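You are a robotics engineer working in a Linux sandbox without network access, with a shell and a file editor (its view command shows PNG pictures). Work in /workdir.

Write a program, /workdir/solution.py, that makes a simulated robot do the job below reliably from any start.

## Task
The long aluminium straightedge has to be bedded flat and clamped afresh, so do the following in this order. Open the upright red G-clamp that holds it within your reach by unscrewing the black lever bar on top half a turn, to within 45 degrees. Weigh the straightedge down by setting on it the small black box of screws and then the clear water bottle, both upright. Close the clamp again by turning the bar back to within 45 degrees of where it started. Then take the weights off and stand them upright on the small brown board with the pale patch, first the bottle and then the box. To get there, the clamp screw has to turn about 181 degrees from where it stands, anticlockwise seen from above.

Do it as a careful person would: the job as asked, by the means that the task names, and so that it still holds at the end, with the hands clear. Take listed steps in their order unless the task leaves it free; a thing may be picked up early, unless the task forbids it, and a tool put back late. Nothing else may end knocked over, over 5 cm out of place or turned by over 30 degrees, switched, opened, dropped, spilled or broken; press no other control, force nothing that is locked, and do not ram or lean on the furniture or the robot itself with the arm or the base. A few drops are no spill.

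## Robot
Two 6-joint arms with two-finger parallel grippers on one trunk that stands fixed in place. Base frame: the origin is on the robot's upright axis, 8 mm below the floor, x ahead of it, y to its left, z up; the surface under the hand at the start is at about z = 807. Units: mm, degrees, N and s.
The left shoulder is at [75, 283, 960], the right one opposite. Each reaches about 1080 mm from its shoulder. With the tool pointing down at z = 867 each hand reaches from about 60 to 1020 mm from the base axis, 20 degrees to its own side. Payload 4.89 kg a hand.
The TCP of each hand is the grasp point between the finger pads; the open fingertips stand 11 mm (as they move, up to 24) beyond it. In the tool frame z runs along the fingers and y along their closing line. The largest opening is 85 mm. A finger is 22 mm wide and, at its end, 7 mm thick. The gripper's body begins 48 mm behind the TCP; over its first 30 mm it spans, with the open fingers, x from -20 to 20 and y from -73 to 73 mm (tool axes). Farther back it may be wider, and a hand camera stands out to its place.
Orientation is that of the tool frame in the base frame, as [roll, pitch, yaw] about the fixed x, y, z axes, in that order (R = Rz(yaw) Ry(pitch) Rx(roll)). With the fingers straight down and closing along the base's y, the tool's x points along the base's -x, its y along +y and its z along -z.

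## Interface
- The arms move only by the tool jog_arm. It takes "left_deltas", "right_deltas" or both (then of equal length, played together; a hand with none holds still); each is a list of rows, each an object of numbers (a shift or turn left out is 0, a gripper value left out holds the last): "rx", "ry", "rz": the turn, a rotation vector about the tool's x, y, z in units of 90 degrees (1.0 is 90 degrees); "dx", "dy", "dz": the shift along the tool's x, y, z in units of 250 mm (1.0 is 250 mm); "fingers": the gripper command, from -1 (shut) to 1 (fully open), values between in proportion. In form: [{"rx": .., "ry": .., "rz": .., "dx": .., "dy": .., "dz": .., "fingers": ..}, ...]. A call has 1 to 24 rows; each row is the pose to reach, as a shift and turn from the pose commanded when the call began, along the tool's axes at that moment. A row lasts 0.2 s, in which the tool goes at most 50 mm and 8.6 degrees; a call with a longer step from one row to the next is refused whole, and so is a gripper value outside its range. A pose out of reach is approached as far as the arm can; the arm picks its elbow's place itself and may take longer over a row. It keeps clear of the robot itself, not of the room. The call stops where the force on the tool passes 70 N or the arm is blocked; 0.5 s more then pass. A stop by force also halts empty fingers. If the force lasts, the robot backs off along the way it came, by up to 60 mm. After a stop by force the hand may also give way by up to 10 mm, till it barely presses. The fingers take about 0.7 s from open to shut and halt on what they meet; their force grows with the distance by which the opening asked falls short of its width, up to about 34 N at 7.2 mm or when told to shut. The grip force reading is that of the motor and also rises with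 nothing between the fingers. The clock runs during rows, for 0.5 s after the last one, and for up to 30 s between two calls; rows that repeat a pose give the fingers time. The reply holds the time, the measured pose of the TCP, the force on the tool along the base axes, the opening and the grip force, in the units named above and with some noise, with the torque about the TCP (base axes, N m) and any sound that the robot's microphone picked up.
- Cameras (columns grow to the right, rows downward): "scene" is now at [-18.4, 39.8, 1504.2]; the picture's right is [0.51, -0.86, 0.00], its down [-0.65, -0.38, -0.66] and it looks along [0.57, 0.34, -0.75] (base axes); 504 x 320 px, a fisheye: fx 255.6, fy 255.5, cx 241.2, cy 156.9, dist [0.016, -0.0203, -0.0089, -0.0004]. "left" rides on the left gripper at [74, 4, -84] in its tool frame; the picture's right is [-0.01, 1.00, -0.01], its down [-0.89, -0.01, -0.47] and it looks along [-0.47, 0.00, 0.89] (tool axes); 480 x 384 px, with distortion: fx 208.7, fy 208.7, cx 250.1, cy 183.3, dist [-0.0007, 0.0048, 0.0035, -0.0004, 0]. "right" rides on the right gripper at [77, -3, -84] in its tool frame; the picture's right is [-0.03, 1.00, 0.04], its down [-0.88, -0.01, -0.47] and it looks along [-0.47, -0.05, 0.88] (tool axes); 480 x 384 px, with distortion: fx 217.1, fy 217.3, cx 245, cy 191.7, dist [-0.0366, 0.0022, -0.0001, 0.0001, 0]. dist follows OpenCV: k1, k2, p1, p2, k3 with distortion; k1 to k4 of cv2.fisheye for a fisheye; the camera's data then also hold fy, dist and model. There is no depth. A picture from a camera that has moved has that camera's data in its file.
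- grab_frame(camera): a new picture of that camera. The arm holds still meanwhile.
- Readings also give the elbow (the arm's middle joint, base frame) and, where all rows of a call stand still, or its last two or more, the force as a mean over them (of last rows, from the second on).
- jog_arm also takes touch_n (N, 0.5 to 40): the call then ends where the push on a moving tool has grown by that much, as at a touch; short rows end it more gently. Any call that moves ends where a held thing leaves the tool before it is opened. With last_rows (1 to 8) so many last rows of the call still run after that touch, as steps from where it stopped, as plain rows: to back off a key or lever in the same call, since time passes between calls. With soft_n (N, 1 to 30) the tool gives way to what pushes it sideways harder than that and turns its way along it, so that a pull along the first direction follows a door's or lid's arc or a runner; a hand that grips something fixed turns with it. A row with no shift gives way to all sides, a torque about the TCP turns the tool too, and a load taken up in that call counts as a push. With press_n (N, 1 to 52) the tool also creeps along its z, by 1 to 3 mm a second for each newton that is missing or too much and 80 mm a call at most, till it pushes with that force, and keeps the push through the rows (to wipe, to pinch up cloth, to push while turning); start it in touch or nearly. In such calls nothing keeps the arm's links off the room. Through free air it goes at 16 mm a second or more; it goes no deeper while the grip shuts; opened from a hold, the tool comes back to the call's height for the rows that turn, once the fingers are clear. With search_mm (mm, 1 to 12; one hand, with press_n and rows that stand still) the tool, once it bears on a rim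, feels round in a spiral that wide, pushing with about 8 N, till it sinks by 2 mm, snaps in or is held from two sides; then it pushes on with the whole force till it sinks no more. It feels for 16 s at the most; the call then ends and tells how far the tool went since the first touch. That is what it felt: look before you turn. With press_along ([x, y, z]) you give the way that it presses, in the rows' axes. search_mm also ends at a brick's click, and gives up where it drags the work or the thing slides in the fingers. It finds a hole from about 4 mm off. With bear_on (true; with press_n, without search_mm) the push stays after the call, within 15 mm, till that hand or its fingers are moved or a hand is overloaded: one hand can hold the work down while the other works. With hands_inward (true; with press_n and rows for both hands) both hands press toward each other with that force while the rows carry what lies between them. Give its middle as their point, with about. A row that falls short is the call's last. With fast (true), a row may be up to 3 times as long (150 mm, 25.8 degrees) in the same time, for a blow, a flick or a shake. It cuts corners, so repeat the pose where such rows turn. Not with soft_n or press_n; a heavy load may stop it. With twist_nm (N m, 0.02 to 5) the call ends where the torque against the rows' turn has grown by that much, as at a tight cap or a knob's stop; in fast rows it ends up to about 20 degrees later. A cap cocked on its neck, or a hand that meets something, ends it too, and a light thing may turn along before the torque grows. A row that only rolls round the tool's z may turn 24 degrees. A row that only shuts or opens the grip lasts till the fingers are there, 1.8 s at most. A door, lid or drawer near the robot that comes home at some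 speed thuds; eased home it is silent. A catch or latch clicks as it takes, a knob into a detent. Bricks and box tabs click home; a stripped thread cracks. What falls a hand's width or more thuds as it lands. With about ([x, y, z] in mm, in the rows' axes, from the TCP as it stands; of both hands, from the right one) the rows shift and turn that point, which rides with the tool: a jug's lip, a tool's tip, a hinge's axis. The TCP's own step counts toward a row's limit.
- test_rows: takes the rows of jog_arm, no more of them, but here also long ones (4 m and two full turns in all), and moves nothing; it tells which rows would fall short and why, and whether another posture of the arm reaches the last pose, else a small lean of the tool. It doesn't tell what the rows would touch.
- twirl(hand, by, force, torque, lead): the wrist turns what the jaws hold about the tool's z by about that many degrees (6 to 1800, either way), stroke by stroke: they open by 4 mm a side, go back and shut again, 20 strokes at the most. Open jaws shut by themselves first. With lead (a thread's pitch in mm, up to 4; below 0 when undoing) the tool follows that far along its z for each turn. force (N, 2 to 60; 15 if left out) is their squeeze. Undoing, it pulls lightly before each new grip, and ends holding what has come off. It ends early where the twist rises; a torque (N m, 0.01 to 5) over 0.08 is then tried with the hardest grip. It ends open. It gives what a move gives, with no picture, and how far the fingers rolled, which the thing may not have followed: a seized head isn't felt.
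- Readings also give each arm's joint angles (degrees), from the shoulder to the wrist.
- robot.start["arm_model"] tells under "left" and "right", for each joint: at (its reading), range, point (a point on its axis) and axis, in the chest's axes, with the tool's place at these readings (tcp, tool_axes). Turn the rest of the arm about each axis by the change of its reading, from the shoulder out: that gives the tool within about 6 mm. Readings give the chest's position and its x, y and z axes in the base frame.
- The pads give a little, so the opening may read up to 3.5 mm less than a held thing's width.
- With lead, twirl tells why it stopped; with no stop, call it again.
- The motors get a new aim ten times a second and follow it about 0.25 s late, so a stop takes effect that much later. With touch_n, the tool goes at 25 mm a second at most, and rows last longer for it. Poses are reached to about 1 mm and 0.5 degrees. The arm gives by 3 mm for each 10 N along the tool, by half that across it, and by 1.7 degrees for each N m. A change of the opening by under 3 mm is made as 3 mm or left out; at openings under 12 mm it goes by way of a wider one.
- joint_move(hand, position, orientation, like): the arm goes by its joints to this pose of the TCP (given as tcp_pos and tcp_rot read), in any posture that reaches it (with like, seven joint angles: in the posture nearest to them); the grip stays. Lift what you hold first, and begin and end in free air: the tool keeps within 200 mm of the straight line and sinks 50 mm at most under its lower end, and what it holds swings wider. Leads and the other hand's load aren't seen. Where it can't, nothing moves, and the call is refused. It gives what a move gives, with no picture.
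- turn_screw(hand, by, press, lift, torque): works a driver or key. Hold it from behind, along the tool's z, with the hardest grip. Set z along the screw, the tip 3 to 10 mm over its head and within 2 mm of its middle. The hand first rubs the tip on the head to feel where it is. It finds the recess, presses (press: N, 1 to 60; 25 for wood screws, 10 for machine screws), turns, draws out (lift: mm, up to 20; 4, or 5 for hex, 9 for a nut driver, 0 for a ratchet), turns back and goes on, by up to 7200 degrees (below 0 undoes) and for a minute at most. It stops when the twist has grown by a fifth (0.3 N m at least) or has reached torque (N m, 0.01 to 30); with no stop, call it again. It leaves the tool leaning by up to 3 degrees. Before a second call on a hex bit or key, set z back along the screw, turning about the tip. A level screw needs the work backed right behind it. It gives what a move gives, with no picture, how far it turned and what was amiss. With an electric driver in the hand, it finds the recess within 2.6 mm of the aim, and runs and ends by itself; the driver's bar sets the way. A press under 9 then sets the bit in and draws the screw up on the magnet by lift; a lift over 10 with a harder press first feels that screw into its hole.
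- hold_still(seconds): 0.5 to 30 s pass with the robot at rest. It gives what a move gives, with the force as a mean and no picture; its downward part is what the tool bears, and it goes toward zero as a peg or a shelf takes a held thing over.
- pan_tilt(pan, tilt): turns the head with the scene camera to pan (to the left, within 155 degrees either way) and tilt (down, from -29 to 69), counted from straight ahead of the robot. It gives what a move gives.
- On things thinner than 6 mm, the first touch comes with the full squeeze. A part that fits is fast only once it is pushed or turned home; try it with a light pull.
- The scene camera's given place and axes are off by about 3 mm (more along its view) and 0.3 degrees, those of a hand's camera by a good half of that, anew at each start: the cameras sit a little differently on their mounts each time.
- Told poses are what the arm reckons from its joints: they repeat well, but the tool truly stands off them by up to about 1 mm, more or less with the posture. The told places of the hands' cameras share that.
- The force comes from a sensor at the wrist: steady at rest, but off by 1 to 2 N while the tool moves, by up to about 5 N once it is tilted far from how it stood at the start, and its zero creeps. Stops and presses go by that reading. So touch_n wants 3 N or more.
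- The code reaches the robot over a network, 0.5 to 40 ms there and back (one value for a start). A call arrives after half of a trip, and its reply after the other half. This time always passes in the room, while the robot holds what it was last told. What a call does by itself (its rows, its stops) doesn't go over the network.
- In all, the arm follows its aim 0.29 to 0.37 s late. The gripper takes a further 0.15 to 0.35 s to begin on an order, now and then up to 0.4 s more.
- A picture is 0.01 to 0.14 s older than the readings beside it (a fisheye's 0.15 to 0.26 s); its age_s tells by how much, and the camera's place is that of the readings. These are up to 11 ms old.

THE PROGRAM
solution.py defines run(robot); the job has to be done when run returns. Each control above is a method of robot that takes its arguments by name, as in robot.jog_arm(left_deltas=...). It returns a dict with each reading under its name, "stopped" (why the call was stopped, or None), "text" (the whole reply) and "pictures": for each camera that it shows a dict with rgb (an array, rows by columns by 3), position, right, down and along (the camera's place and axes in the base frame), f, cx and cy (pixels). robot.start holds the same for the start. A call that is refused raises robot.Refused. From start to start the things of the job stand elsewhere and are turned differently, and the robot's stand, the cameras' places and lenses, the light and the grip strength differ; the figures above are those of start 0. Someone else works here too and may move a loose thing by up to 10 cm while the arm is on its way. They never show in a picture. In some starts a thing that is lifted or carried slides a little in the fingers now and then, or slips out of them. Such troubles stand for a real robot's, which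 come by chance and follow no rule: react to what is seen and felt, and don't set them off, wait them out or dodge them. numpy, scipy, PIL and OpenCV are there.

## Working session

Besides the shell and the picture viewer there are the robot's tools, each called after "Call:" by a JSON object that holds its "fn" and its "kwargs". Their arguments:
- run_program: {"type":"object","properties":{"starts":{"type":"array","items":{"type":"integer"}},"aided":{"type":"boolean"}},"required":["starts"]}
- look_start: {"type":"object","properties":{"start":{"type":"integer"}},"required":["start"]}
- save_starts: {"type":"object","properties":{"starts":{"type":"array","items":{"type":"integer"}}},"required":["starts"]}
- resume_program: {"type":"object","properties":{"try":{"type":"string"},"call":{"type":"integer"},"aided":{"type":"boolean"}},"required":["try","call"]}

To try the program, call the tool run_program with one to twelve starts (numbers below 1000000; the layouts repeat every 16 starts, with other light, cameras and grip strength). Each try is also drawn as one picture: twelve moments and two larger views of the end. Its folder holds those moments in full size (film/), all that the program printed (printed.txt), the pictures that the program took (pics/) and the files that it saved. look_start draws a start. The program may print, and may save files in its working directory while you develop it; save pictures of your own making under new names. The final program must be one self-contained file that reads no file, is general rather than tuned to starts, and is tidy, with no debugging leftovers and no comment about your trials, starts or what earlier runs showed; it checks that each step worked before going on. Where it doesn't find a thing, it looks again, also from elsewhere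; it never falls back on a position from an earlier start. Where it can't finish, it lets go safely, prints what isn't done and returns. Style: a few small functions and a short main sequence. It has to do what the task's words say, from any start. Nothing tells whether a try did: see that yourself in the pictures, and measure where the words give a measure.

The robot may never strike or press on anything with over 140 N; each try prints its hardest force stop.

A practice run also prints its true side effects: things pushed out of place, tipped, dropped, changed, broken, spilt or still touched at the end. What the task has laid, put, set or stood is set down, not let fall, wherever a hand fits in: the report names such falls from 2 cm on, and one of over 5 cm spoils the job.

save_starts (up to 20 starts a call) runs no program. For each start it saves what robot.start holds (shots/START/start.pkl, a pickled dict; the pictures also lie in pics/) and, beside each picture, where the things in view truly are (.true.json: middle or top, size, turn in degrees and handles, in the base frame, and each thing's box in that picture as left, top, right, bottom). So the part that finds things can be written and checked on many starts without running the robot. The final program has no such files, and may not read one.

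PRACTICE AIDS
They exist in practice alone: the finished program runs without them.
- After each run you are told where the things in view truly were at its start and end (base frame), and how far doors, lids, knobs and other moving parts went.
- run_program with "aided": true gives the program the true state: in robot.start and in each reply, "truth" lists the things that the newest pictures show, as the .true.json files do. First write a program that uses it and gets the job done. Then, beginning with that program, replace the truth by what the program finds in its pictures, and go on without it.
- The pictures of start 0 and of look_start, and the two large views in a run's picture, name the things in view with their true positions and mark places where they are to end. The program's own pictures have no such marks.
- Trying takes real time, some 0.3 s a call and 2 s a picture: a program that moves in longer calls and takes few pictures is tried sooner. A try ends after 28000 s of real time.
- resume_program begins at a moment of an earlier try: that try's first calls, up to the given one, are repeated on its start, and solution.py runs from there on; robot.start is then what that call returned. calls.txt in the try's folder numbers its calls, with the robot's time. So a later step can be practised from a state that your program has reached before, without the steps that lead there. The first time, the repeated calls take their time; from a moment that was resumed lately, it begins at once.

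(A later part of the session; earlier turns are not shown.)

Call:
{"fn": "run_program", "kwargs": {"starts": [0,2,3,4,5,6,7,8], "aided": true}}

```text
start 0: the program ran to its end; ended at 291 s after 166 calls; force stops 0; side effects: none; picture: runs/007_start0/film.png
truly, at the start (base frame, mm): clamp screw middle [498.0, 59.0, 973.0], turned to 3655.5 degrees (shut 0.0, open 16650.0); box of wood screws middle [745.0, -203.0, 833.0], turned -93.0 degrees; aluminium straightedge middle [770.0, 77.0, 810.0], turned -86.0 degrees; water bottle middle [973.0, -160.0, 914.0], turned -41.0 degrees; laminated test board middle [573.0, 391.0, 816.0], turned 179.0 degrees; router switch middle [468.0, -218.0, 877.0], turned to -12.0 degrees (shut -12.0, open 12.0); base clamp knob middle [544.0, -233.0, 891.0], turned to -0.0 degrees (shut 0.0, open 180.0); depth wheel middle [513.0, -273.0, 887.0], turned to -0.0 degrees (shut -160.0, open 91.0); trim router middle [497.0, -244.0, 844.0], turned 59.0 degrees; spindle lock middle [519.0, -205.0, 839.0], slid to 0.0 (shut 0.0, open 12.0); router base middle [552.0, -269.0, 847.0], slid to -0.0 (shut -14.0, open 8.0); collet nut middle [575.0, -283.0, 848.0], turned to 240.0 degrees (shut 0.0, open 240.0); near g-clamp middle [467.0, 93.0, 873.0], turned -48.0 degrees; clamp pad middle [498.0, 59.0, 819.0], slid to 40.6 (shut 0.0, open 185.0)
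truly, at the end (base frame, mm): clamp screw middle [495.0, 56.0, 973.0], turned to 3654.3 degrees (shut 0.0, open 16650.0); box of wood screws middle [502.0, 393.0, 851.0], turned 74.0 degrees; aluminium straightedge middle [770.0, 77.0, 810.0], turned -86.0 degrees; water bottle middle [654.0, 390.0, 932.0], turned -17.0 degrees; laminated test board middle [573.0, 391.0, 816.0], turned 179.0 degrees; lid middle [654.0, 390.0, 1035.0], turned -17.0 degrees; depth wheel middle [513.0, -273.0, 887.0], turned to -0.0 degrees (shut -160.0, open 91.0); base clamp knob middle [544.0, -233.0, 891.0], turned to -0.0 degrees (shut 0.0, open 180.0); router switch middle [468.0, -218.0, 877.0], turned to -12.0 degrees (shut -12.0, open 12.0); router spindle middle [569.0, -279.0, 848.0], turned to 0.0 degrees (shut 0.0, open 360.0); collet nut middle [575.0, -283.0, 848.0], turned to 240.0 degrees (shut 0.0, open 240.0); router base middle [552.0, -269.0, 847.0], slid to -0.0 (shut -14.0, open 8.0); trim router middle [497.0, -244.0, 844.0], turned 59.0 degrees; spindle lock middle [519.0, -205.0, 839.0], slid to 0.0 (shut 0.0, open 12.0); short masking tape strip middle [598.0, -480.0, 808.0], its own corners [[577.0, -508.0, 809.0], [596.0, -456.0, 808.0], [620.0, -443.0, 811.0], [598.0, -514.0, 809.0]], 100% lying open
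truly, parts that move: clamp screw turns from 0 (shut) to 16650 (open) degrees: 3655.5 at the start, 3654.2 to 3836.7 on the way, 3654.3 at the end; router switch turns from -12 (shut) to 12 (open) degrees: -12 at the start, -12 to -12 on the way, -12 at the end; base clamp knob turns from 0 (shut) to 180 (open) degrees: -0 at the start, -0 to -0 on the way, -0 at the end; depth wheel turns from -160 (shut) to 91 (open) degrees: -0 at the start, -0 to -0 on the way, -0 at the end; spindle lock slides from 0 (shut) to 12 (open) mm: 0 at the start, 0 to 0 on the way, 0 at the end; router base slides from -14 (shut) to 8 (open) mm: -0 at the start, -0 to -0 on the way, -0 at the end; collet nut turns from 0 (shut) to 240 (open) degrees: 240 at the start, 240 to 240 on the way, 240 at the end; clamp pad slides from 0 (shut) to 185 (open) mm: 40.6 at the start, 40.6 to 75 on the way, 40.6 at the end

start 2: the program ran to its end; ended at 322 s after 184 calls; force stops 0; side effects: none; picture: runs/007_start2/film.png
truly, at the start (base frame, mm): clamp screw middle [549.0, -1.0, 968.0], turned to 3655.5 degrees (shut 0.0, open 16650.0); box of wood screws middle [801.0, -275.0, 828.0], turned 95.0 degrees; aluminium straightedge middle [822.0, 3.0, 805.0], turned -89.0 degrees; water bottle middle [948.0, -295.0, 909.0], turned -93.0 degrees; laminated test board middle [674.0, 392.0, 811.0], turned 53.0 degrees; base clamp knob middle [580.0, -295.0, 886.0], turned to -0.0 degrees (shut 0.0, open 180.0); router switch middle [505.0, -276.0, 872.0], turned to -12.0 degrees (shut -12.0, open 12.0); depth wheel middle [547.0, -333.0, 882.0], turned to -0.0 degrees (shut -160.0, open 91.0); trim router middle [533.0, -304.0, 839.0], turned 56.0 degrees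; spindle lock middle [556.0, -266.0, 834.0], slid to 0.0 (shut 0.0, open 12.0); router base middle [586.0, -331.0, 842.0], slid to -0.0 (shut -14.0, open 8.0); collet nut middle [608.0, -346.0, 843.0], turned to 240.0 degrees (shut 0.0, open 240.0); near g-clamp middle [521.0, 34.0, 868.0], turned -51.0 degrees; clamp pad middle [549.0, -1.0, 814.0], slid to 40.6 (shut 0.0, open 185.0)
truly, at the end (base frame, mm): clamp screw middle [546.0, -4.0, 968.0], turned to 3654.5 degrees (shut 0.0, open 16650.0); box of wood screws middle [638.0, 344.0, 846.0], turned 53.0 degrees; aluminium straightedge middle [822.0, 2.0, 805.0], turned -89.0 degrees; water bottle middle [722.0, 456.0, 927.0], turned -64.0 degrees; laminated test board middle [674.0, 392.0, 811.0], turned 53.0 degrees; lid middle [722.0, 456.0, 1030.0], turned -64.0 degrees; depth wheel middle [547.0, -333.0, 882.0], turned to -0.0 degrees (shut -160.0, open 91.0); base clamp knob middle [580.0, -295.0, 886.0], turned to -0.0 degrees (shut 0.0, open 180.0); router switch middle [505.0, -276.0, 872.0], turned to -12.0 degrees (shut -12.0, open 12.0); router base middle [586.0, -331.0, 842.0], slid to -0.0 (shut -14.0, open 8.0); trim router middle [533.0, -304.0, 839.0], turned 56.0 degrees; collet nut middle [608.0, -346.0, 843.0], turned to 240.0 degrees (shut 0.0, open 240.0); spindle lock middle [556.0, -266.0, 834.0], slid to 0.0 (shut 0.0, open 12.0)
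truly, parts that move: clamp screw turns from 0 (shut) to 16650 (open) degrees: 3655.5 at the start, 3654.4 to 3836.6 on the way, 3654.5 at the end; base clamp knob turns from 0 (shut) to 180 (open) degrees: -0 at the start, -0 to -0 on the way, -0 at the end; router switch turns from -12 (shut) to 12 (open) degrees: -12 at the start, -12 to -12 on the way, -12 at the end; depth wheel turns from -160 (shut) to 91 (open) degrees: -0 at the start, -0 to -0 on the way, -0 at the end; spindle lock slides from 0 (shut) to 12 (open) mm: 0 at the start, 0 to 0 on the way, 0 at the end; router base slides from -14 (shut) to 8 (open) mm: -0 at the start, -0 to -0 on the way, -0 at the end; collet nut turns from 0 (shut) to 240 (open) degrees: 240 at the start, 240 to 240 on the way, 240 at the end; clamp pad slides from 0 (shut) to 185 (open) mm: 40.6 at the start, 40.6 to 75 on the way, 75 at the end

start 3: the program ran to its end; ended at 280 s after 164 calls; force stops 0; side effects: none; picture: runs/007_start3/film.png
truly, at the start (base frame, mm): clamp screw middle [523.0, 113.0, 963.0], turned to 3655.5 degrees (shut 0.0, open 16650.0); box of wood screws middle [797.0, -143.0, 824.0], turned -84.0 degrees; aluminium straightedge middle [795.0, 134.0, 801.0], turned -85.0 degrees; water bottle middle [919.0, 21.0, 904.0], turned -98.0 degrees; laminated test board middle [624.0, 411.0, 807.0], turned 99.0 degrees; router switch middle [497.0, -165.0, 868.0], turned to -12.0 degrees (shut -12.0, open 12.0); base clamp knob middle [573.0, -178.0, 882.0], turned to -0.0 degrees (shut 0.0, open 180.0); depth wheel middle [543.0, -218.0, 877.0], turned to -0.0 degrees (shut -160.0, open 91.0); trim router middle [526.0, -190.0, 835.0], turned 59.0 degrees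; spindle lock middle [548.0, -151.0, 829.0], slid to 0.0 (shut 0.0, open 12.0); router base middle [582.0, -214.0, 837.0], slid to -0.0 (shut -14.0, open 8.0); near g-clamp middle [492.0, 146.0, 863.0], turned -47.0 degrees; collet nut middle [605.0, -228.0, 839.0], turned to 240.0 degrees (shut 0.0, open 240.0); clamp pad middle [523.0, 113.0, 810.0], slid to 40.6 (shut 0.0, open 185.0)
truly, at the end (base frame, mm): clamp screw middle [525.0, 113.0, 963.0], turned to 3654.8 degrees (shut 0.0, open 16650.0); box of wood screws middle [636.0, 340.0, 842.0], turned -81.0 degrees; aluminium straightedge middle [795.0, 134.0, 801.0], turned -85.0 degrees; water bottle middle [616.0, 475.0, 922.0], turned -87.0 degrees; laminated test board middle [624.0, 411.0, 807.0], turned 99.0 degrees; lid middle [616.0, 475.0, 1026.0], turned -87.0 degrees; depth wheel middle [543.0, -218.0, 877.0], turned to -0.0 degrees (shut -160.0, open 91.0); base clamp knob middle [573.0, -178.0, 882.0], turned to -0.0 degrees (shut 0.0, open 180.0); router switch middle [497.0, -165.0, 868.0], turned to -12.0 degrees (shut -12.0, open 12.0); near g-clamp middle [491.0, 143.0, 863.0], turned -42.0 degrees; collet nut middle [605.0, -228.0, 839.0], turned to 240.0 degrees (shut 0.0, open 240.0); router base middle [582.0, -214.0, 837.0], slid to -0.0 (shut -14.0, open 8.0)
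truly, parts that move: clamp screw turns from 0 (shut) to 16650 (open) degrees: 3655.5 at the start, 3654.7 to 3836.8 on the way, 3654.8 at the end; router switch turns from -12 (shut) to 12 (open) degrees: -12 at the start, -12 to -12 on the way, -12 at the end; base clamp knob turns from 0 (shut) to 180 (open) degrees: -0 at the start, -0 to -0 on the way, -0 at the end; depth wheel turns from -160 (shut) to 91 (open) degrees: -0 at the start, -0 to -0 on the way, -0 at the end; spindle lock slides from 0 (shut) to 12 (open) mm: 0 at the start, 0 to 0 on the way, 0 at the end; router base slides from -14 (shut) to 8 (open) mm: -0 at the start, -0 to -0 on the way, -0 at the end; collet nut turns from 0 (shut) to 240 (open) degrees: 240 at the start, 240 to 240 on the way, 240 at the end; clamp pad slides from 0 (shut) to 185 (open) mm: 40.6 at the start, 40.6 to 75 on the way, 40.6 at the end

start 4: the program ran to its end; ended at 280 s after 166 calls; force stops 0; side effects: none; picture: runs/007_start4/film.png
truly, at the start (base frame, mm): clamp screw middle [523.0, 35.0, 968.0], turned to 3655.5 degrees (shut 0.0, open 16650.0); box of wood screws middle [716.0, -146.0, 828.0], turned 95.0 degrees; aluminium straightedge middle [794.0, 7.0, 805.0], turned -95.0 degrees; water bottle middle [860.0, -178.0, 909.0], turned 0.0 degrees; laminated test board middle [759.0, 360.0, 811.0], turned 88.0 degrees; router switch middle [448.0, -234.0, 872.0], turned to -12.0 degrees (shut -12.0, open 12.0); base clamp knob middle [520.0, -261.0, 886.0], turned to -0.0 degrees (shut 0.0, open 180.0); depth wheel middle [483.0, -295.0, 881.0], turned to -0.0 degrees (shut -160.0, open 91.0); near g-clamp middle [498.0, 73.0, 867.0], turned -57.0 degrees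; spindle lock middle [500.0, -230.0, 833.0], slid to 0.0 (shut 0.0, open 12.0); trim router middle [472.0, -264.0, 839.0], turned 49.0 degrees; router base middle [522.0, -298.0, 841.0], slid to -0.0 (shut -14.0, open 8.0); collet nut middle [543.0, -315.0, 843.0], turned to 240.0 degrees (shut 0.0, open 240.0); clamp pad middle [523.0, 35.0, 814.0], slid to 40.6 (shut 0.0, open 185.0)
truly, at the end (base frame, mm): clamp screw middle [519.0, 32.0, 968.0], turned to 3655.4 degrees (shut 0.0, open 16650.0); box of wood screws middle [758.0, 301.0, 846.0], turned -124.0 degrees; aluminium straightedge middle [794.0, 7.0, 805.0], turned -95.0 degrees; water bottle middle [762.0, 440.0, 927.0], turned 8.0 degrees; laminated test board middle [759.0, 360.0, 811.0], turned 88.0 degrees; lid middle [762.0, 440.0, 1030.0], turned 8.0 degrees; depth wheel middle [483.0, -295.0, 881.0], turned to -0.0 degrees (shut -160.0, open 91.0); base clamp knob middle [520.0, -261.0, 886.0], turned to -0.0 degrees (shut 0.0, open 180.0); router switch middle [448.0, -234.0, 872.0], turned to -12.0 degrees (shut -12.0, open 12.0); collet nut middle [543.0, -315.0, 843.0], turned to 240.0 degrees (shut 0.0, open 240.0); router spindle middle [537.0, -310.0, 842.0], turned to 0.0 degrees (shut 0.0, open 360.0); router base middle [522.0, -298.0, 841.0], slid to -0.0 (shut -14.0, open 8.0); trim router middle [472.0, -264.0, 839.0], turned 49.0 degrees; spindle lock middle [500.0, -230.0, 833.0], slid to 0.0 (shut 0.0, open 12.0); v-groove router bit middle [558.0, -390.0, 805.0], turned -120.0 degrees; short masking tape strip middle [533.0, -513.0, 803.0], its own corners [[507.0, -538.0, 803.0], [535.0, -490.0, 803.0], [561.0, -481.0, 806.0], [527.0, -547.0, 803.0]], 100% lying open
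truly, parts that move: clamp screw turns from 0 (shut) to 16650 (open) degrees: 3655.5 at the start, 3654.9 to 3836.4 on the way, 3655.4 at the end; router switch turns from -12 (shut) to 12 (open) degrees: -12 at the start, -12 to -12 on the way, -12 at the end; base clamp knob turns from 0 (shut) to 180 (open) degrees: -0 at the start, -0 to -0 on the way, -0 at the end; depth wheel turns from -160 (shut) to 91 (open) degrees: -0 at the start, -0 to -0 on the way, -0 at the end; spindle lock slides from 0 (shut) to 12 (open) mm: 0 at the start, 0 to 0 on the way, 0 at the end; router base slides from -14 (shut) to 8 (open) mm: -0 at the start, -0 to -0 on the way, -0 at the end; collet nut turns from 0 (shut) to 240 (open) degrees: 240 at the start, 240 to 240 on the way, 240 at the end; clamp pad slides from 0 (shut) to 185 (open) mm: 40.6 at the start, 40.6 to 75 on the way, 40.6 at the end

start 5: the program ran to its end; ended at 300 s after 183 calls; force stops 0; side effects: none; picture: runs/007_start5/film.png
truly, at the start (base frame, mm): clamp screw middle [530.0, 38.0, 972.0], turned to 3655.5 degrees (shut 0.0, open 16650.0); box of wood screws middle [679.0, -229.0, 833.0], turned 5.0 degrees; aluminium straightedge middle [803.0, 40.0, 809.0], turned -89.0 degrees; water bottle middle [851.0, -137.0, 913.0], turned 119.0 degrees; laminated test board middle [604.0, 311.0, 816.0], turned -82.0 degrees; near g-clamp middle [502.0, 73.0, 872.0], turned -51.0 degrees; router switch middle [486.0, -238.0, 876.0], turned to -12.0 degrees (shut -12.0, open 12.0); base clamp knob middle [561.0, -256.0, 890.0], turned to -0.0 degrees (shut 0.0, open 180.0); depth wheel middle [528.0, -294.0, 886.0], turned to -0.0 degrees (shut -160.0, open 91.0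); trim router middle [513.0, -265.0, 843.0], turned 56.0 degrees; spindle lock middle [537.0, -228.0, 838.0], slid to 0.0 (shut 0.0, open 12.0)
truly, at the end (base frame, mm): clamp screw middle [532.0, 38.0, 972.0], turned to 3654.4 degrees (shut 0.0, open 16650.0); box of wood screws middle [612.0, 252.0, 851.0], turned 53.0 degrees; aluminium straightedge middle [804.0, 40.0, 809.0], turned -89.0 degrees; water bottle middle [593.0, 390.0, 931.0], turned 147.0 degrees; laminated test board middle [604.0, 311.0, 816.0], turned -82.0 degrees; lid middle [593.0, 390.0, 1035.0], turned 147.0 degrees; depth wheel middle [528.0, -294.0, 886.0], turned to -0.0 degrees (shut -160.0, open 91.0); base clamp knob middle [561.0, -256.0, 890.0], turned to -0.0 degrees (shut 0.0, open 180.0); router switch middle [486.0, -238.0, 876.0], turned to -12.0 degrees (shut -12.0, open 12.0); router base middle [567.0, -293.0, 846.0], slid to -0.0 (shut -14.0, open 8.0); collet nut middle [589.0, -308.0, 847.0], turned to 240.0 degrees (shut 0.0, open 240.0); trim router middle [513.0, -265.0, 843.0], turned 56.0 degrees; spindle lock middle [537.0, -228.0, 838.0], slid to 0.0 (shut 0.0, open 12.0); v-groove router bit middle [627.0, -417.0, 810.0], turned -49.0 degrees
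truly, parts that move: clamp screw turns from 0 (shut) to 16650 (open) degrees: 3655.5 at the start, 3654.3 to 3836.6 on the way, 3654.4 at the end; router switch turns from -12 (shut) to 12 (open) degrees: -12 at the start, -12 to -12 on the way, -12 at the end; base clamp knob turns from 0 (shut) to 180 (open) degrees: -0 at the start, -0 to -0 on the way, -0 at the end; depth wheel turns from -160 (shut) to 91 (open) degrees: -0 at the start, -0 to -0 on the way, -0 at the end; spindle lock slides from 0 (shut) to 12 (open) mm: 0 at the start, 0 to 0 on the way, 0 at the end; router base slides from -14 (shut) to 8 (open) mm: -0 at the start, -0 to -0 on the way, -0 at the end; collet nut turns from 0 (shut) to 240 (open) degrees: 240 at the start, 240 to 240 on the way, 240 at the end; router spindle turns from 0 (shut) to 360 (open) degrees: 0 at the start, 0 to 0 on the way, 0 at the end

start 6: the program ran to its end; ended at 278 s after 166 calls; force stops 0; side effects: none; picture: runs/007_start6/film.png
truly, at the start (base frame, mm): clamp screw middle [532.0, -4.0, 975.0], turned to 3655.5 degrees (shut 0.0, open 16650.0); box of wood screws middle [743.0, -259.0, 836.0], turned 104.0 degrees; aluminium straightedge middle [804.0, -3.0, 813.0], turned -89.0 degrees; water bottle middle [909.0, -240.0, 916.0], turned 34.0 degrees; laminated test board middle [931.0, 202.0, 819.0], turned -11.0 degrees; router switch middle [485.0, -279.0, 880.0], turned to -12.0 degrees (shut -12.0, open 12.0); base clamp knob middle [559.0, -298.0, 894.0], turned to -0.0 degrees (shut 0.0, open 180.0); depth wheel middle [526.0, -336.0, 889.0], turned to -0.0 degrees (shut -160.0, open 91.0); near g-clamp middle [504.0, 32.0, 875.0], turned -51.0 degrees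; trim router middle [512.0, -306.0, 847.0], turned 55.0 degrees; spindle lock middle [536.0, -269.0, 841.0], slid to 0.0 (shut 0.0, open 12.0); router base middle [565.0, -334.0, 849.0], slid to -0.0 (shut -14.0, open 8.0)
truly, at the end (base frame, mm): clamp screw middle [534.0, -4.0, 975.0], turned to 3654.7 degrees (shut 0.0, open 16650.0); box of wood screws middle [872.0, 213.0, 854.0], turned -86.0 degrees; aluminium straightedge middle [805.0, -3.0, 813.0], turned -89.0 degrees; water bottle middle [1010.0, 187.0, 934.0], turned 63.0 degrees; laminated test board middle [931.0, 202.0, 819.0], turned -11.0 degrees; depth wheel middle [526.0, -336.0, 889.0], turned to -0.0 degrees (shut -160.0, open 91.0); base clamp knob middle [559.0, -298.0, 894.0], turned to -0.0 degrees (shut 0.0, open 180.0); router switch middle [485.0, -279.0, 880.0], turned to -12.0 degrees (shut -12.0, open 12.0); router base middle [565.0, -334.0, 849.0], slid to -0.0 (shut -14.0, open 8.0); collet nut middle [587.0, -350.0, 851.0], turned to 240.0 degrees (shut 0.0, open 240.0); trim router middle [512.0, -306.0, 847.0], turned 55.0 degrees; spindle lock middle [536.0, -269.0, 841.0], slid to 0.0 (shut 0.0, open 12.0); v-groove router bit middle [582.0, -421.0, 813.0], turned -117.0 degrees
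truly, parts that move: clamp screw turns from 0 (shut) to 16650 (open) degrees: 3655.5 at the start, 3654.6 to 3836.4 on the way, 3654.7 at the end; router switch turns from -12 (shut) to 12 (open) degrees: -12 at the start, -12 to -12 on the way, -12 at the end; base clamp knob turns from 0 (shut) to 180 (open) degrees: -0 at the start, -0 to -0 on the way, -0 at the end; depth wheel turns from -160 (shut) to 91 (open) degrees: -0 at the start, -0 to -0 on the way, -0 at the end; spindle lock slides from 0 (shut) to 12 (open) mm: 0 at the start, 0 to 0 on the way, 0 at the end; router base slides from -14 (shut) to 8 (open) mm: -0 at the start, -0 to -0 on the way, -0 at the end; collet nut turns from 0 (shut) to 240 (open) degrees: 240 at the start, 240 to 240 on the way, 240 at the end; clamp pad slides from 0 (shut) to 185 (open) mm: 40.6 at the start, 40.6 to 75 on the way, 40.6 at the end

start 7: the program ran to its end; ended at 273 s after 166 calls; force stops 0; side effects: none; picture: runs/007_start7/film.png
truly, at the start (base frame, mm): clamp screw middle [546.0, 73.0, 962.0], turned to 3655.5 degrees (shut 0.0, open 16650.0); box of wood screws middle [716.0, -125.0, 823.0], turned 101.0 degrees; aluminium straightedge middle [817.0, 101.0, 799.0], turned -84.0 degrees; water bottle middle [884.0, -46.0, 903.0], turned -8.0 degrees; laminated test board middle [908.0, 347.0, 806.0], turned -162.0 degrees; router switch middle [527.0, -206.0, 866.0], turned to -12.0 degrees (shut -12.0, open 12.0); base clamp knob middle [603.0, -217.0, 880.0], turned to -0.0 degrees (shut 0.0, open 180.0); depth wheel middle [574.0, -258.0, 876.0], turned to -0.0 degrees (shut -160.0, open 91.0); near g-clamp middle [515.0, 105.0, 862.0], turned -46.0 degrees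; spindle lock middle [577.0, -191.0, 828.0], slid to 0.0 (shut 0.0, open 12.0); trim router middle [557.0, -230.0, 833.0], turned 61.0 degrees; router base middle [612.0, -253.0, 836.0], slid to -0.0 (shut -14.0, open 8.0); clamp pad middle [546.0, 73.0, 808.0], slid to 40.6 (shut 0.0, open 185.0); collet nut middle [636.0, -266.0, 837.0], turned to 240.0 degrees (shut 0.0, open 240.0)
truly, at the end (base frame, mm): clamp screw middle [542.0, 69.0, 962.0], turned to 3655.5 degrees (shut 0.0, open 16650.0); box of wood screws middle [851.0, 329.0, 841.0], turned 18.0 degrees; aluminium straightedge middle [817.0, 100.0, 799.0], turned -84.0 degrees; water bottle middle [985.0, 371.0, 921.0], turned 14.0 degrees; laminated test board middle [908.0, 347.0, 806.0], turned -162.0 degrees; depth wheel middle [574.0, -258.0, 876.0], turned to -0.0 degrees (shut -160.0, open 91.0); router switch middle [527.0, -206.0, 866.0], turned to -12.0 degrees (shut -12.0, open 12.0); base clamp knob middle [603.0, -217.0, 880.0], turned to -0.0 degrees (shut 0.0, open 180.0); router base middle [612.0, -253.0, 836.0], slid to -0.0 (shut -14.0, open 8.0); trim router middle [557.0, -230.0, 833.0], turned 61.0 degrees; collet nut middle [636.0, -266.0, 837.0], turned to 240.0 degrees (shut 0.0, open 240.0)
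truly, parts that move: clamp screw turns from 0 (shut) to 16650 (open) degrees: 3655.5 at the start, 3655.3 to 3836.8 on the way, 3655.5 at the end; router switch turns from -12 (shut) to 12 (open) degrees: -12 at the start, -12 to -12 on the way, -12 at the end; base clamp knob turns from 0 (shut) to 180 (open) degrees: -0 at the start, -0 to -0 on the way, -0 at the end; depth wheel turns from -160 (shut) to 91 (open) degrees: -0 at the start, -0 to -0 on the way, -0 at the end; spindle lock slides from 0 (shut) to 12 (open) mm: 0 at the start, 0 to 0 on the way, 0 at the end; router base slides from -14 (shut) to 8 (open) mm: -0 at the start, -0 to -0 on the way, -0 at the end; clamp pad slides from 0 (shut) to 185 (open) mm: 40.6 at the start, 40.6 to 75 on the way, 40.6 at the end; collet nut turns from 0 (shut) to 240 (open) degrees: 240 at the start, 240 to 240 on the way, 240 at the end

start 8: the program ran to its end; ended at 271 s after 164 calls; force stops 0; side effects: none; picture: runs/007_start8/film.png
truly, at the start (base frame, mm): clamp screw middle [556.0, 79.0, 956.0], turned to 3655.5 degrees (shut 0.0, open 16650.0); box of wood screws middle [755.0, -21.0, 816.0], turned 10.0 degrees; aluminium straightedge middle [828.0, 88.0, 793.0], turned -88.0 degrees; water bottle middle [916.0, -135.0, 897.0], turned -9.0 degrees; laminated test board middle [659.0, 362.0, 799.0], turned 168.0 degrees; router switch middle [517.0, -197.0, 860.0], turned to -12.0 degrees (shut -12.0, open 12.0); base clamp knob middle [593.0, -214.0, 874.0], turned to -0.0 degrees (shut 0.0, open 180.0); depth wheel middle [560.0, -253.0, 870.0], turned to -0.0 degrees (shut -160.0, open 91.0); trim router middle [545.0, -224.0, 827.0], turned 57.0 degrees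; near g-clamp middle [527.0, 114.0, 855.0], turned -50.0 degrees; router base middle [599.0, -250.0, 830.0], slid to -0.0 (shut -14.0, open 8.0); collet nut middle [622.0, -265.0, 831.0], turned to 240.0 degrees (shut 0.0, open 240.0); clamp pad middle [556.0, 79.0, 802.0], slid to 40.6 (shut 0.0, open 185.0)
truly, at the end (base frame, mm): clamp screw middle [558.0, 79.0, 956.0], turned to 3654.5 degrees (shut 0.0, open 16650.0); box of wood screws middle [588.0, 377.0, 834.0], turned -12.0 degrees; aluminium straightedge middle [829.0, 88.0, 793.0], turned -88.0 degrees; water bottle middle [736.0, 345.0, 915.0], turned 7.0 degrees; laminated test board middle [659.0, 362.0, 799.0], turned 168.0 degrees; lid middle [736.0, 345.0, 1018.0], turned 7.0 degrees; depth wheel middle [560.0, -253.0, 870.0], turned to -0.0 degrees (shut -160.0, open 91.0); base clamp knob middle [593.0, -214.0, 874.0], turned to -0.0 degrees (shut 0.0, open 180.0); router switch middle [517.0, -197.0, 860.0], turned to -12.0 degrees (shut -12.0, open 12.0); router base middle [599.0, -250.0, 830.0], slid to -0.0 (shut -14.0, open 8.0); collet nut middle [622.0, -265.0, 831.0], turned to 240.0 degrees (shut 0.0, open 240.0)
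truly, parts that move: clamp screw turns from 0 (shut) to 16650 (open) degrees: 3655.5 at the start, 3654.4 to 3836.8 on the way, 3654.5 at the end; router switch turns from -12 (shut) to 12 (open) degrees: -12 at the start, -12 to -12 on the way, -12 at the end; base clamp knob turns from 0 (shut) to 180 (open) degrees: -0 at the start, -0 to -0 on the way, -0 at the end; depth wheel turns from -160 (shut) to 91 (open) degrees: -0 at the start, -0 to -0 on the way, -0 at the end; router base slides from -14 (shut) to 8 (open) mm: -0 at the start, -0 to -0 on the way, -0 at the end; collet nut turns from 0 (shut) to 240 (open) degrees: 240 at the start, 240 to 240 on the way, 240 at the end; clamp pad slides from 0 (shut) to 185 (open) mm: 40.6 at the start, 40.6 to 75 on the way, 40.6 at the end; spindle lock slides from 0 (shut) to 12 (open) mm: 0 at the start, 0 to 0 on the way, 0 at the end
```

```bash
cd /workdir; grep -oh '"name": "clamp pad"[^}]*' shots/*/pics/*.true.json | grep -v '"now": 40' | head -3; for d in runs/007_start*; do echo $d; grep -E 'MOVED|LOST|EXTRA|FAILED' -B2 $d/log.txt | sed 's/  */ /g' | cut -c1-330;  grep PLAN $d/log.txt | sed 's/  */ /g'; done
```

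```text
runs/007_start0
PLAN box right 31.868379246218204 [ 745. -203. 834. 87. -10.] [678. 71. 840. 4. -10.] room 40.0
PLAN bottle right 39.467016229246155 [ 970. -161. 929. 16. 55.] [845. 80. 935. 43. 55.] room 40.0
PLAN bottle left 39.49325003658719 [845. 83. 935. -33. 55.] [650. 391. 947. -33. 55.] room 40.0
PLAN box left 22.508525228176744 [680. 69. 840. 4. -20.] [ 501. 392. 852. -106. -20.] room 36.7844500172354
runs/007_start2
267.8 l [707. 87. 873. -8. -10.] w70.9 g31 F[ 0.2 0.6 -6. ] [707, 86, 872] -8 0 | [722, 456, 927] -64 0 | [674, 392, 811] 53 0
270.4 l [697. 123. 874. -12. -10.] w71.2 g0 F[ 0.3 0.4 -1.1] stopped in row 5 (left hand): the force on the tool changed by as much as was asked; the commanded pose now lies on the row's line, as far along as th [698, 126, 828] -14 0 | [722, 456, 927] -64 0 | [674, 392, 811] 53 0
LOST box
PLAN box right 30.480424927189567 [ 801. -275. 829. 95. -10.] [729. 1. 835. 1. -10.] room 39.55713338868186
PLAN bottle right 39.42359492552746 [ 945. -295. 924. 8. 55.] [897. 3. 930. 37. 55.] room 40.0
PLAN bottle left 39.490619239580916 [897. 5. 930. -36. 55.] [720. 458. 942. -37. 55.] room 40.0
PLAN box left 14.606003011719247 [730. 1. 835. 1. -10.] [638. 344. 847. -37. -10.] room 21.01754033891781
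PLAN box left 37.14098445578154 [698. 131. 829. -14. 0.] [638. 344. 847. 53. 0.] room 40.0
runs/007_start3
PLAN box right 32.40971896334865 [ 797. -143. 825. 96. 0.] [722. 128. 831. 5. 0.] room 40.0
PLAN bottle right 39.65088502290004 [916. 20. 920. 27. 55.] [870. 139. 926. 45. 55.] room 40.0
PLAN bottle left 26.665664532275528 [872. 144. 926. -69. 55.] [611. 493. 938. -73. 55.] room 29.2421483736522
PLAN box left 22.89685841449095 [724. 127. 831. 5. -10.] [635. 340. 843. 99. -10.] room 32.61788854195841
runs/007_start4
PLAN box right 31.38325648075716 [ 716. -146. 829. 95. -10.] [702. 15. 835. -5. -10.] room 40.0
PLAN bottle right 39.78890549669671 [ 857. -179. 924. 17. 55.] [869. -1. 930. 27. 55.] room 40.0
PLAN bottle left 39.479038355433595 [869. 3. 930. -37. 55.] [759. 442. 942. -38. 55.] room 40.0
PLAN box left 27.565157887003537 [702. 15. 835. -5. -20.] [ 757. 300. 847. -122. -20.] room 40.0
runs/007_start5
 63.4 r [ 679. -228. 865. 5. -0.] w65.3 g39 F[-0.4 -0.1 -4.1] [678, -229, 833] 5 0 | [851, -137, 913] 119 0 | [604, 311, 816] -82 0
 64.5 r [ 680. -224. 865. 5. -0.] w65.3 g39 F[ 0.6 0.2 -3.8] stopped in row 2 (right hand): the force on the tool changed by as much as was asked; the commanded pose now lies on the row's line, as far along as t [678, -224, 833] 5 0 | [851, -137, 913] 119 0 | [604, 311, 816] -82 0
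LOST box
PLAN box right 13.02612925236273 [ 679. -229. 834. 5. 0.] [710. 38. 839. 1. 0.] room 13.71367207486145
PLAN box right 15.788953227553547 [ 679. -225. 834. 5. 0.] [710. 38. 839. 1. 0.] room 16.49337040114068
PLAN bottle right 39.599217001448686 [ 848. -138. 929. 20. 55.] [865. 39. 935. 40. 55.] room 40.0
PLAN bottle left 27.71003596252519 [868. 44. 934. -75. 55.] [592. 393. 947. -73. 55.] room 30.248149527367573
PLAN box left 17.616342099282306 [711. 38. 839. 0. -10.] [612. 252. 852. 53. -10.] room 26.19673248237116
runs/007_start6
PLAN box right 30.996805179754023 [ 743. -259. 837. -76. -10.] [712. -5. 843. 1. -10.] room 40.0
PLAN bottle right 39.499930347405424 [ 906. -241. 932. 12. 55.] [880. -3. 938. 37. 55.] room 40.0
PLAN bottle left 39.43310585564612 [881. -0. 938. -37. 55.] [1007. 188. 950. -34. 55.] room 40.0
PLAN box left 19.370081426286895 [714. -5. 843. 1. -10.] [872. 213. 855. 94. -10.] room 27.93096684503726
runs/007_start7
PLAN box right 29.65663539161561 [ 716. -125. 824. 101. 0.] [765. 96. 829. 6. 0.] room 39.39613786809791
PLAN bottle right 37.25156512650264 [881. -47. 919. 24. 55.] [912. 109. 924. 52. 55.] room 39.80093446098948
PLAN bottle left 39.44078205168882 [910. 111. 924. -30. 55.] [982. 373. 937. -33. 55.] room 40.0
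PLAN box left 34.22268615111514 [765. 95. 829. 6. -10.] [851. 328. 842. 18. -10.] room 40.0
runs/007_start8
PLAN box right 34.84747976003875 [755. -21. 817. 10. 0.] [776. 86. 823. 2. 0.] room 40.0
PLAN bottle right 37.55689404359926 [ 913. -136. 912. 18. 55.] [924. 89. 918. 41. 55.] room 40.0
PLAN bottle left 23.50629181778857 [924. 96. 918. -71. 55.] [737. 348. 930. -76. 55.] room 26.11797389359684
PLAN box left 5.883141172663201 [776. 86. 823. 2. 0.] [589. 377. 835. -12. 0.] room 10.91372302591094
```

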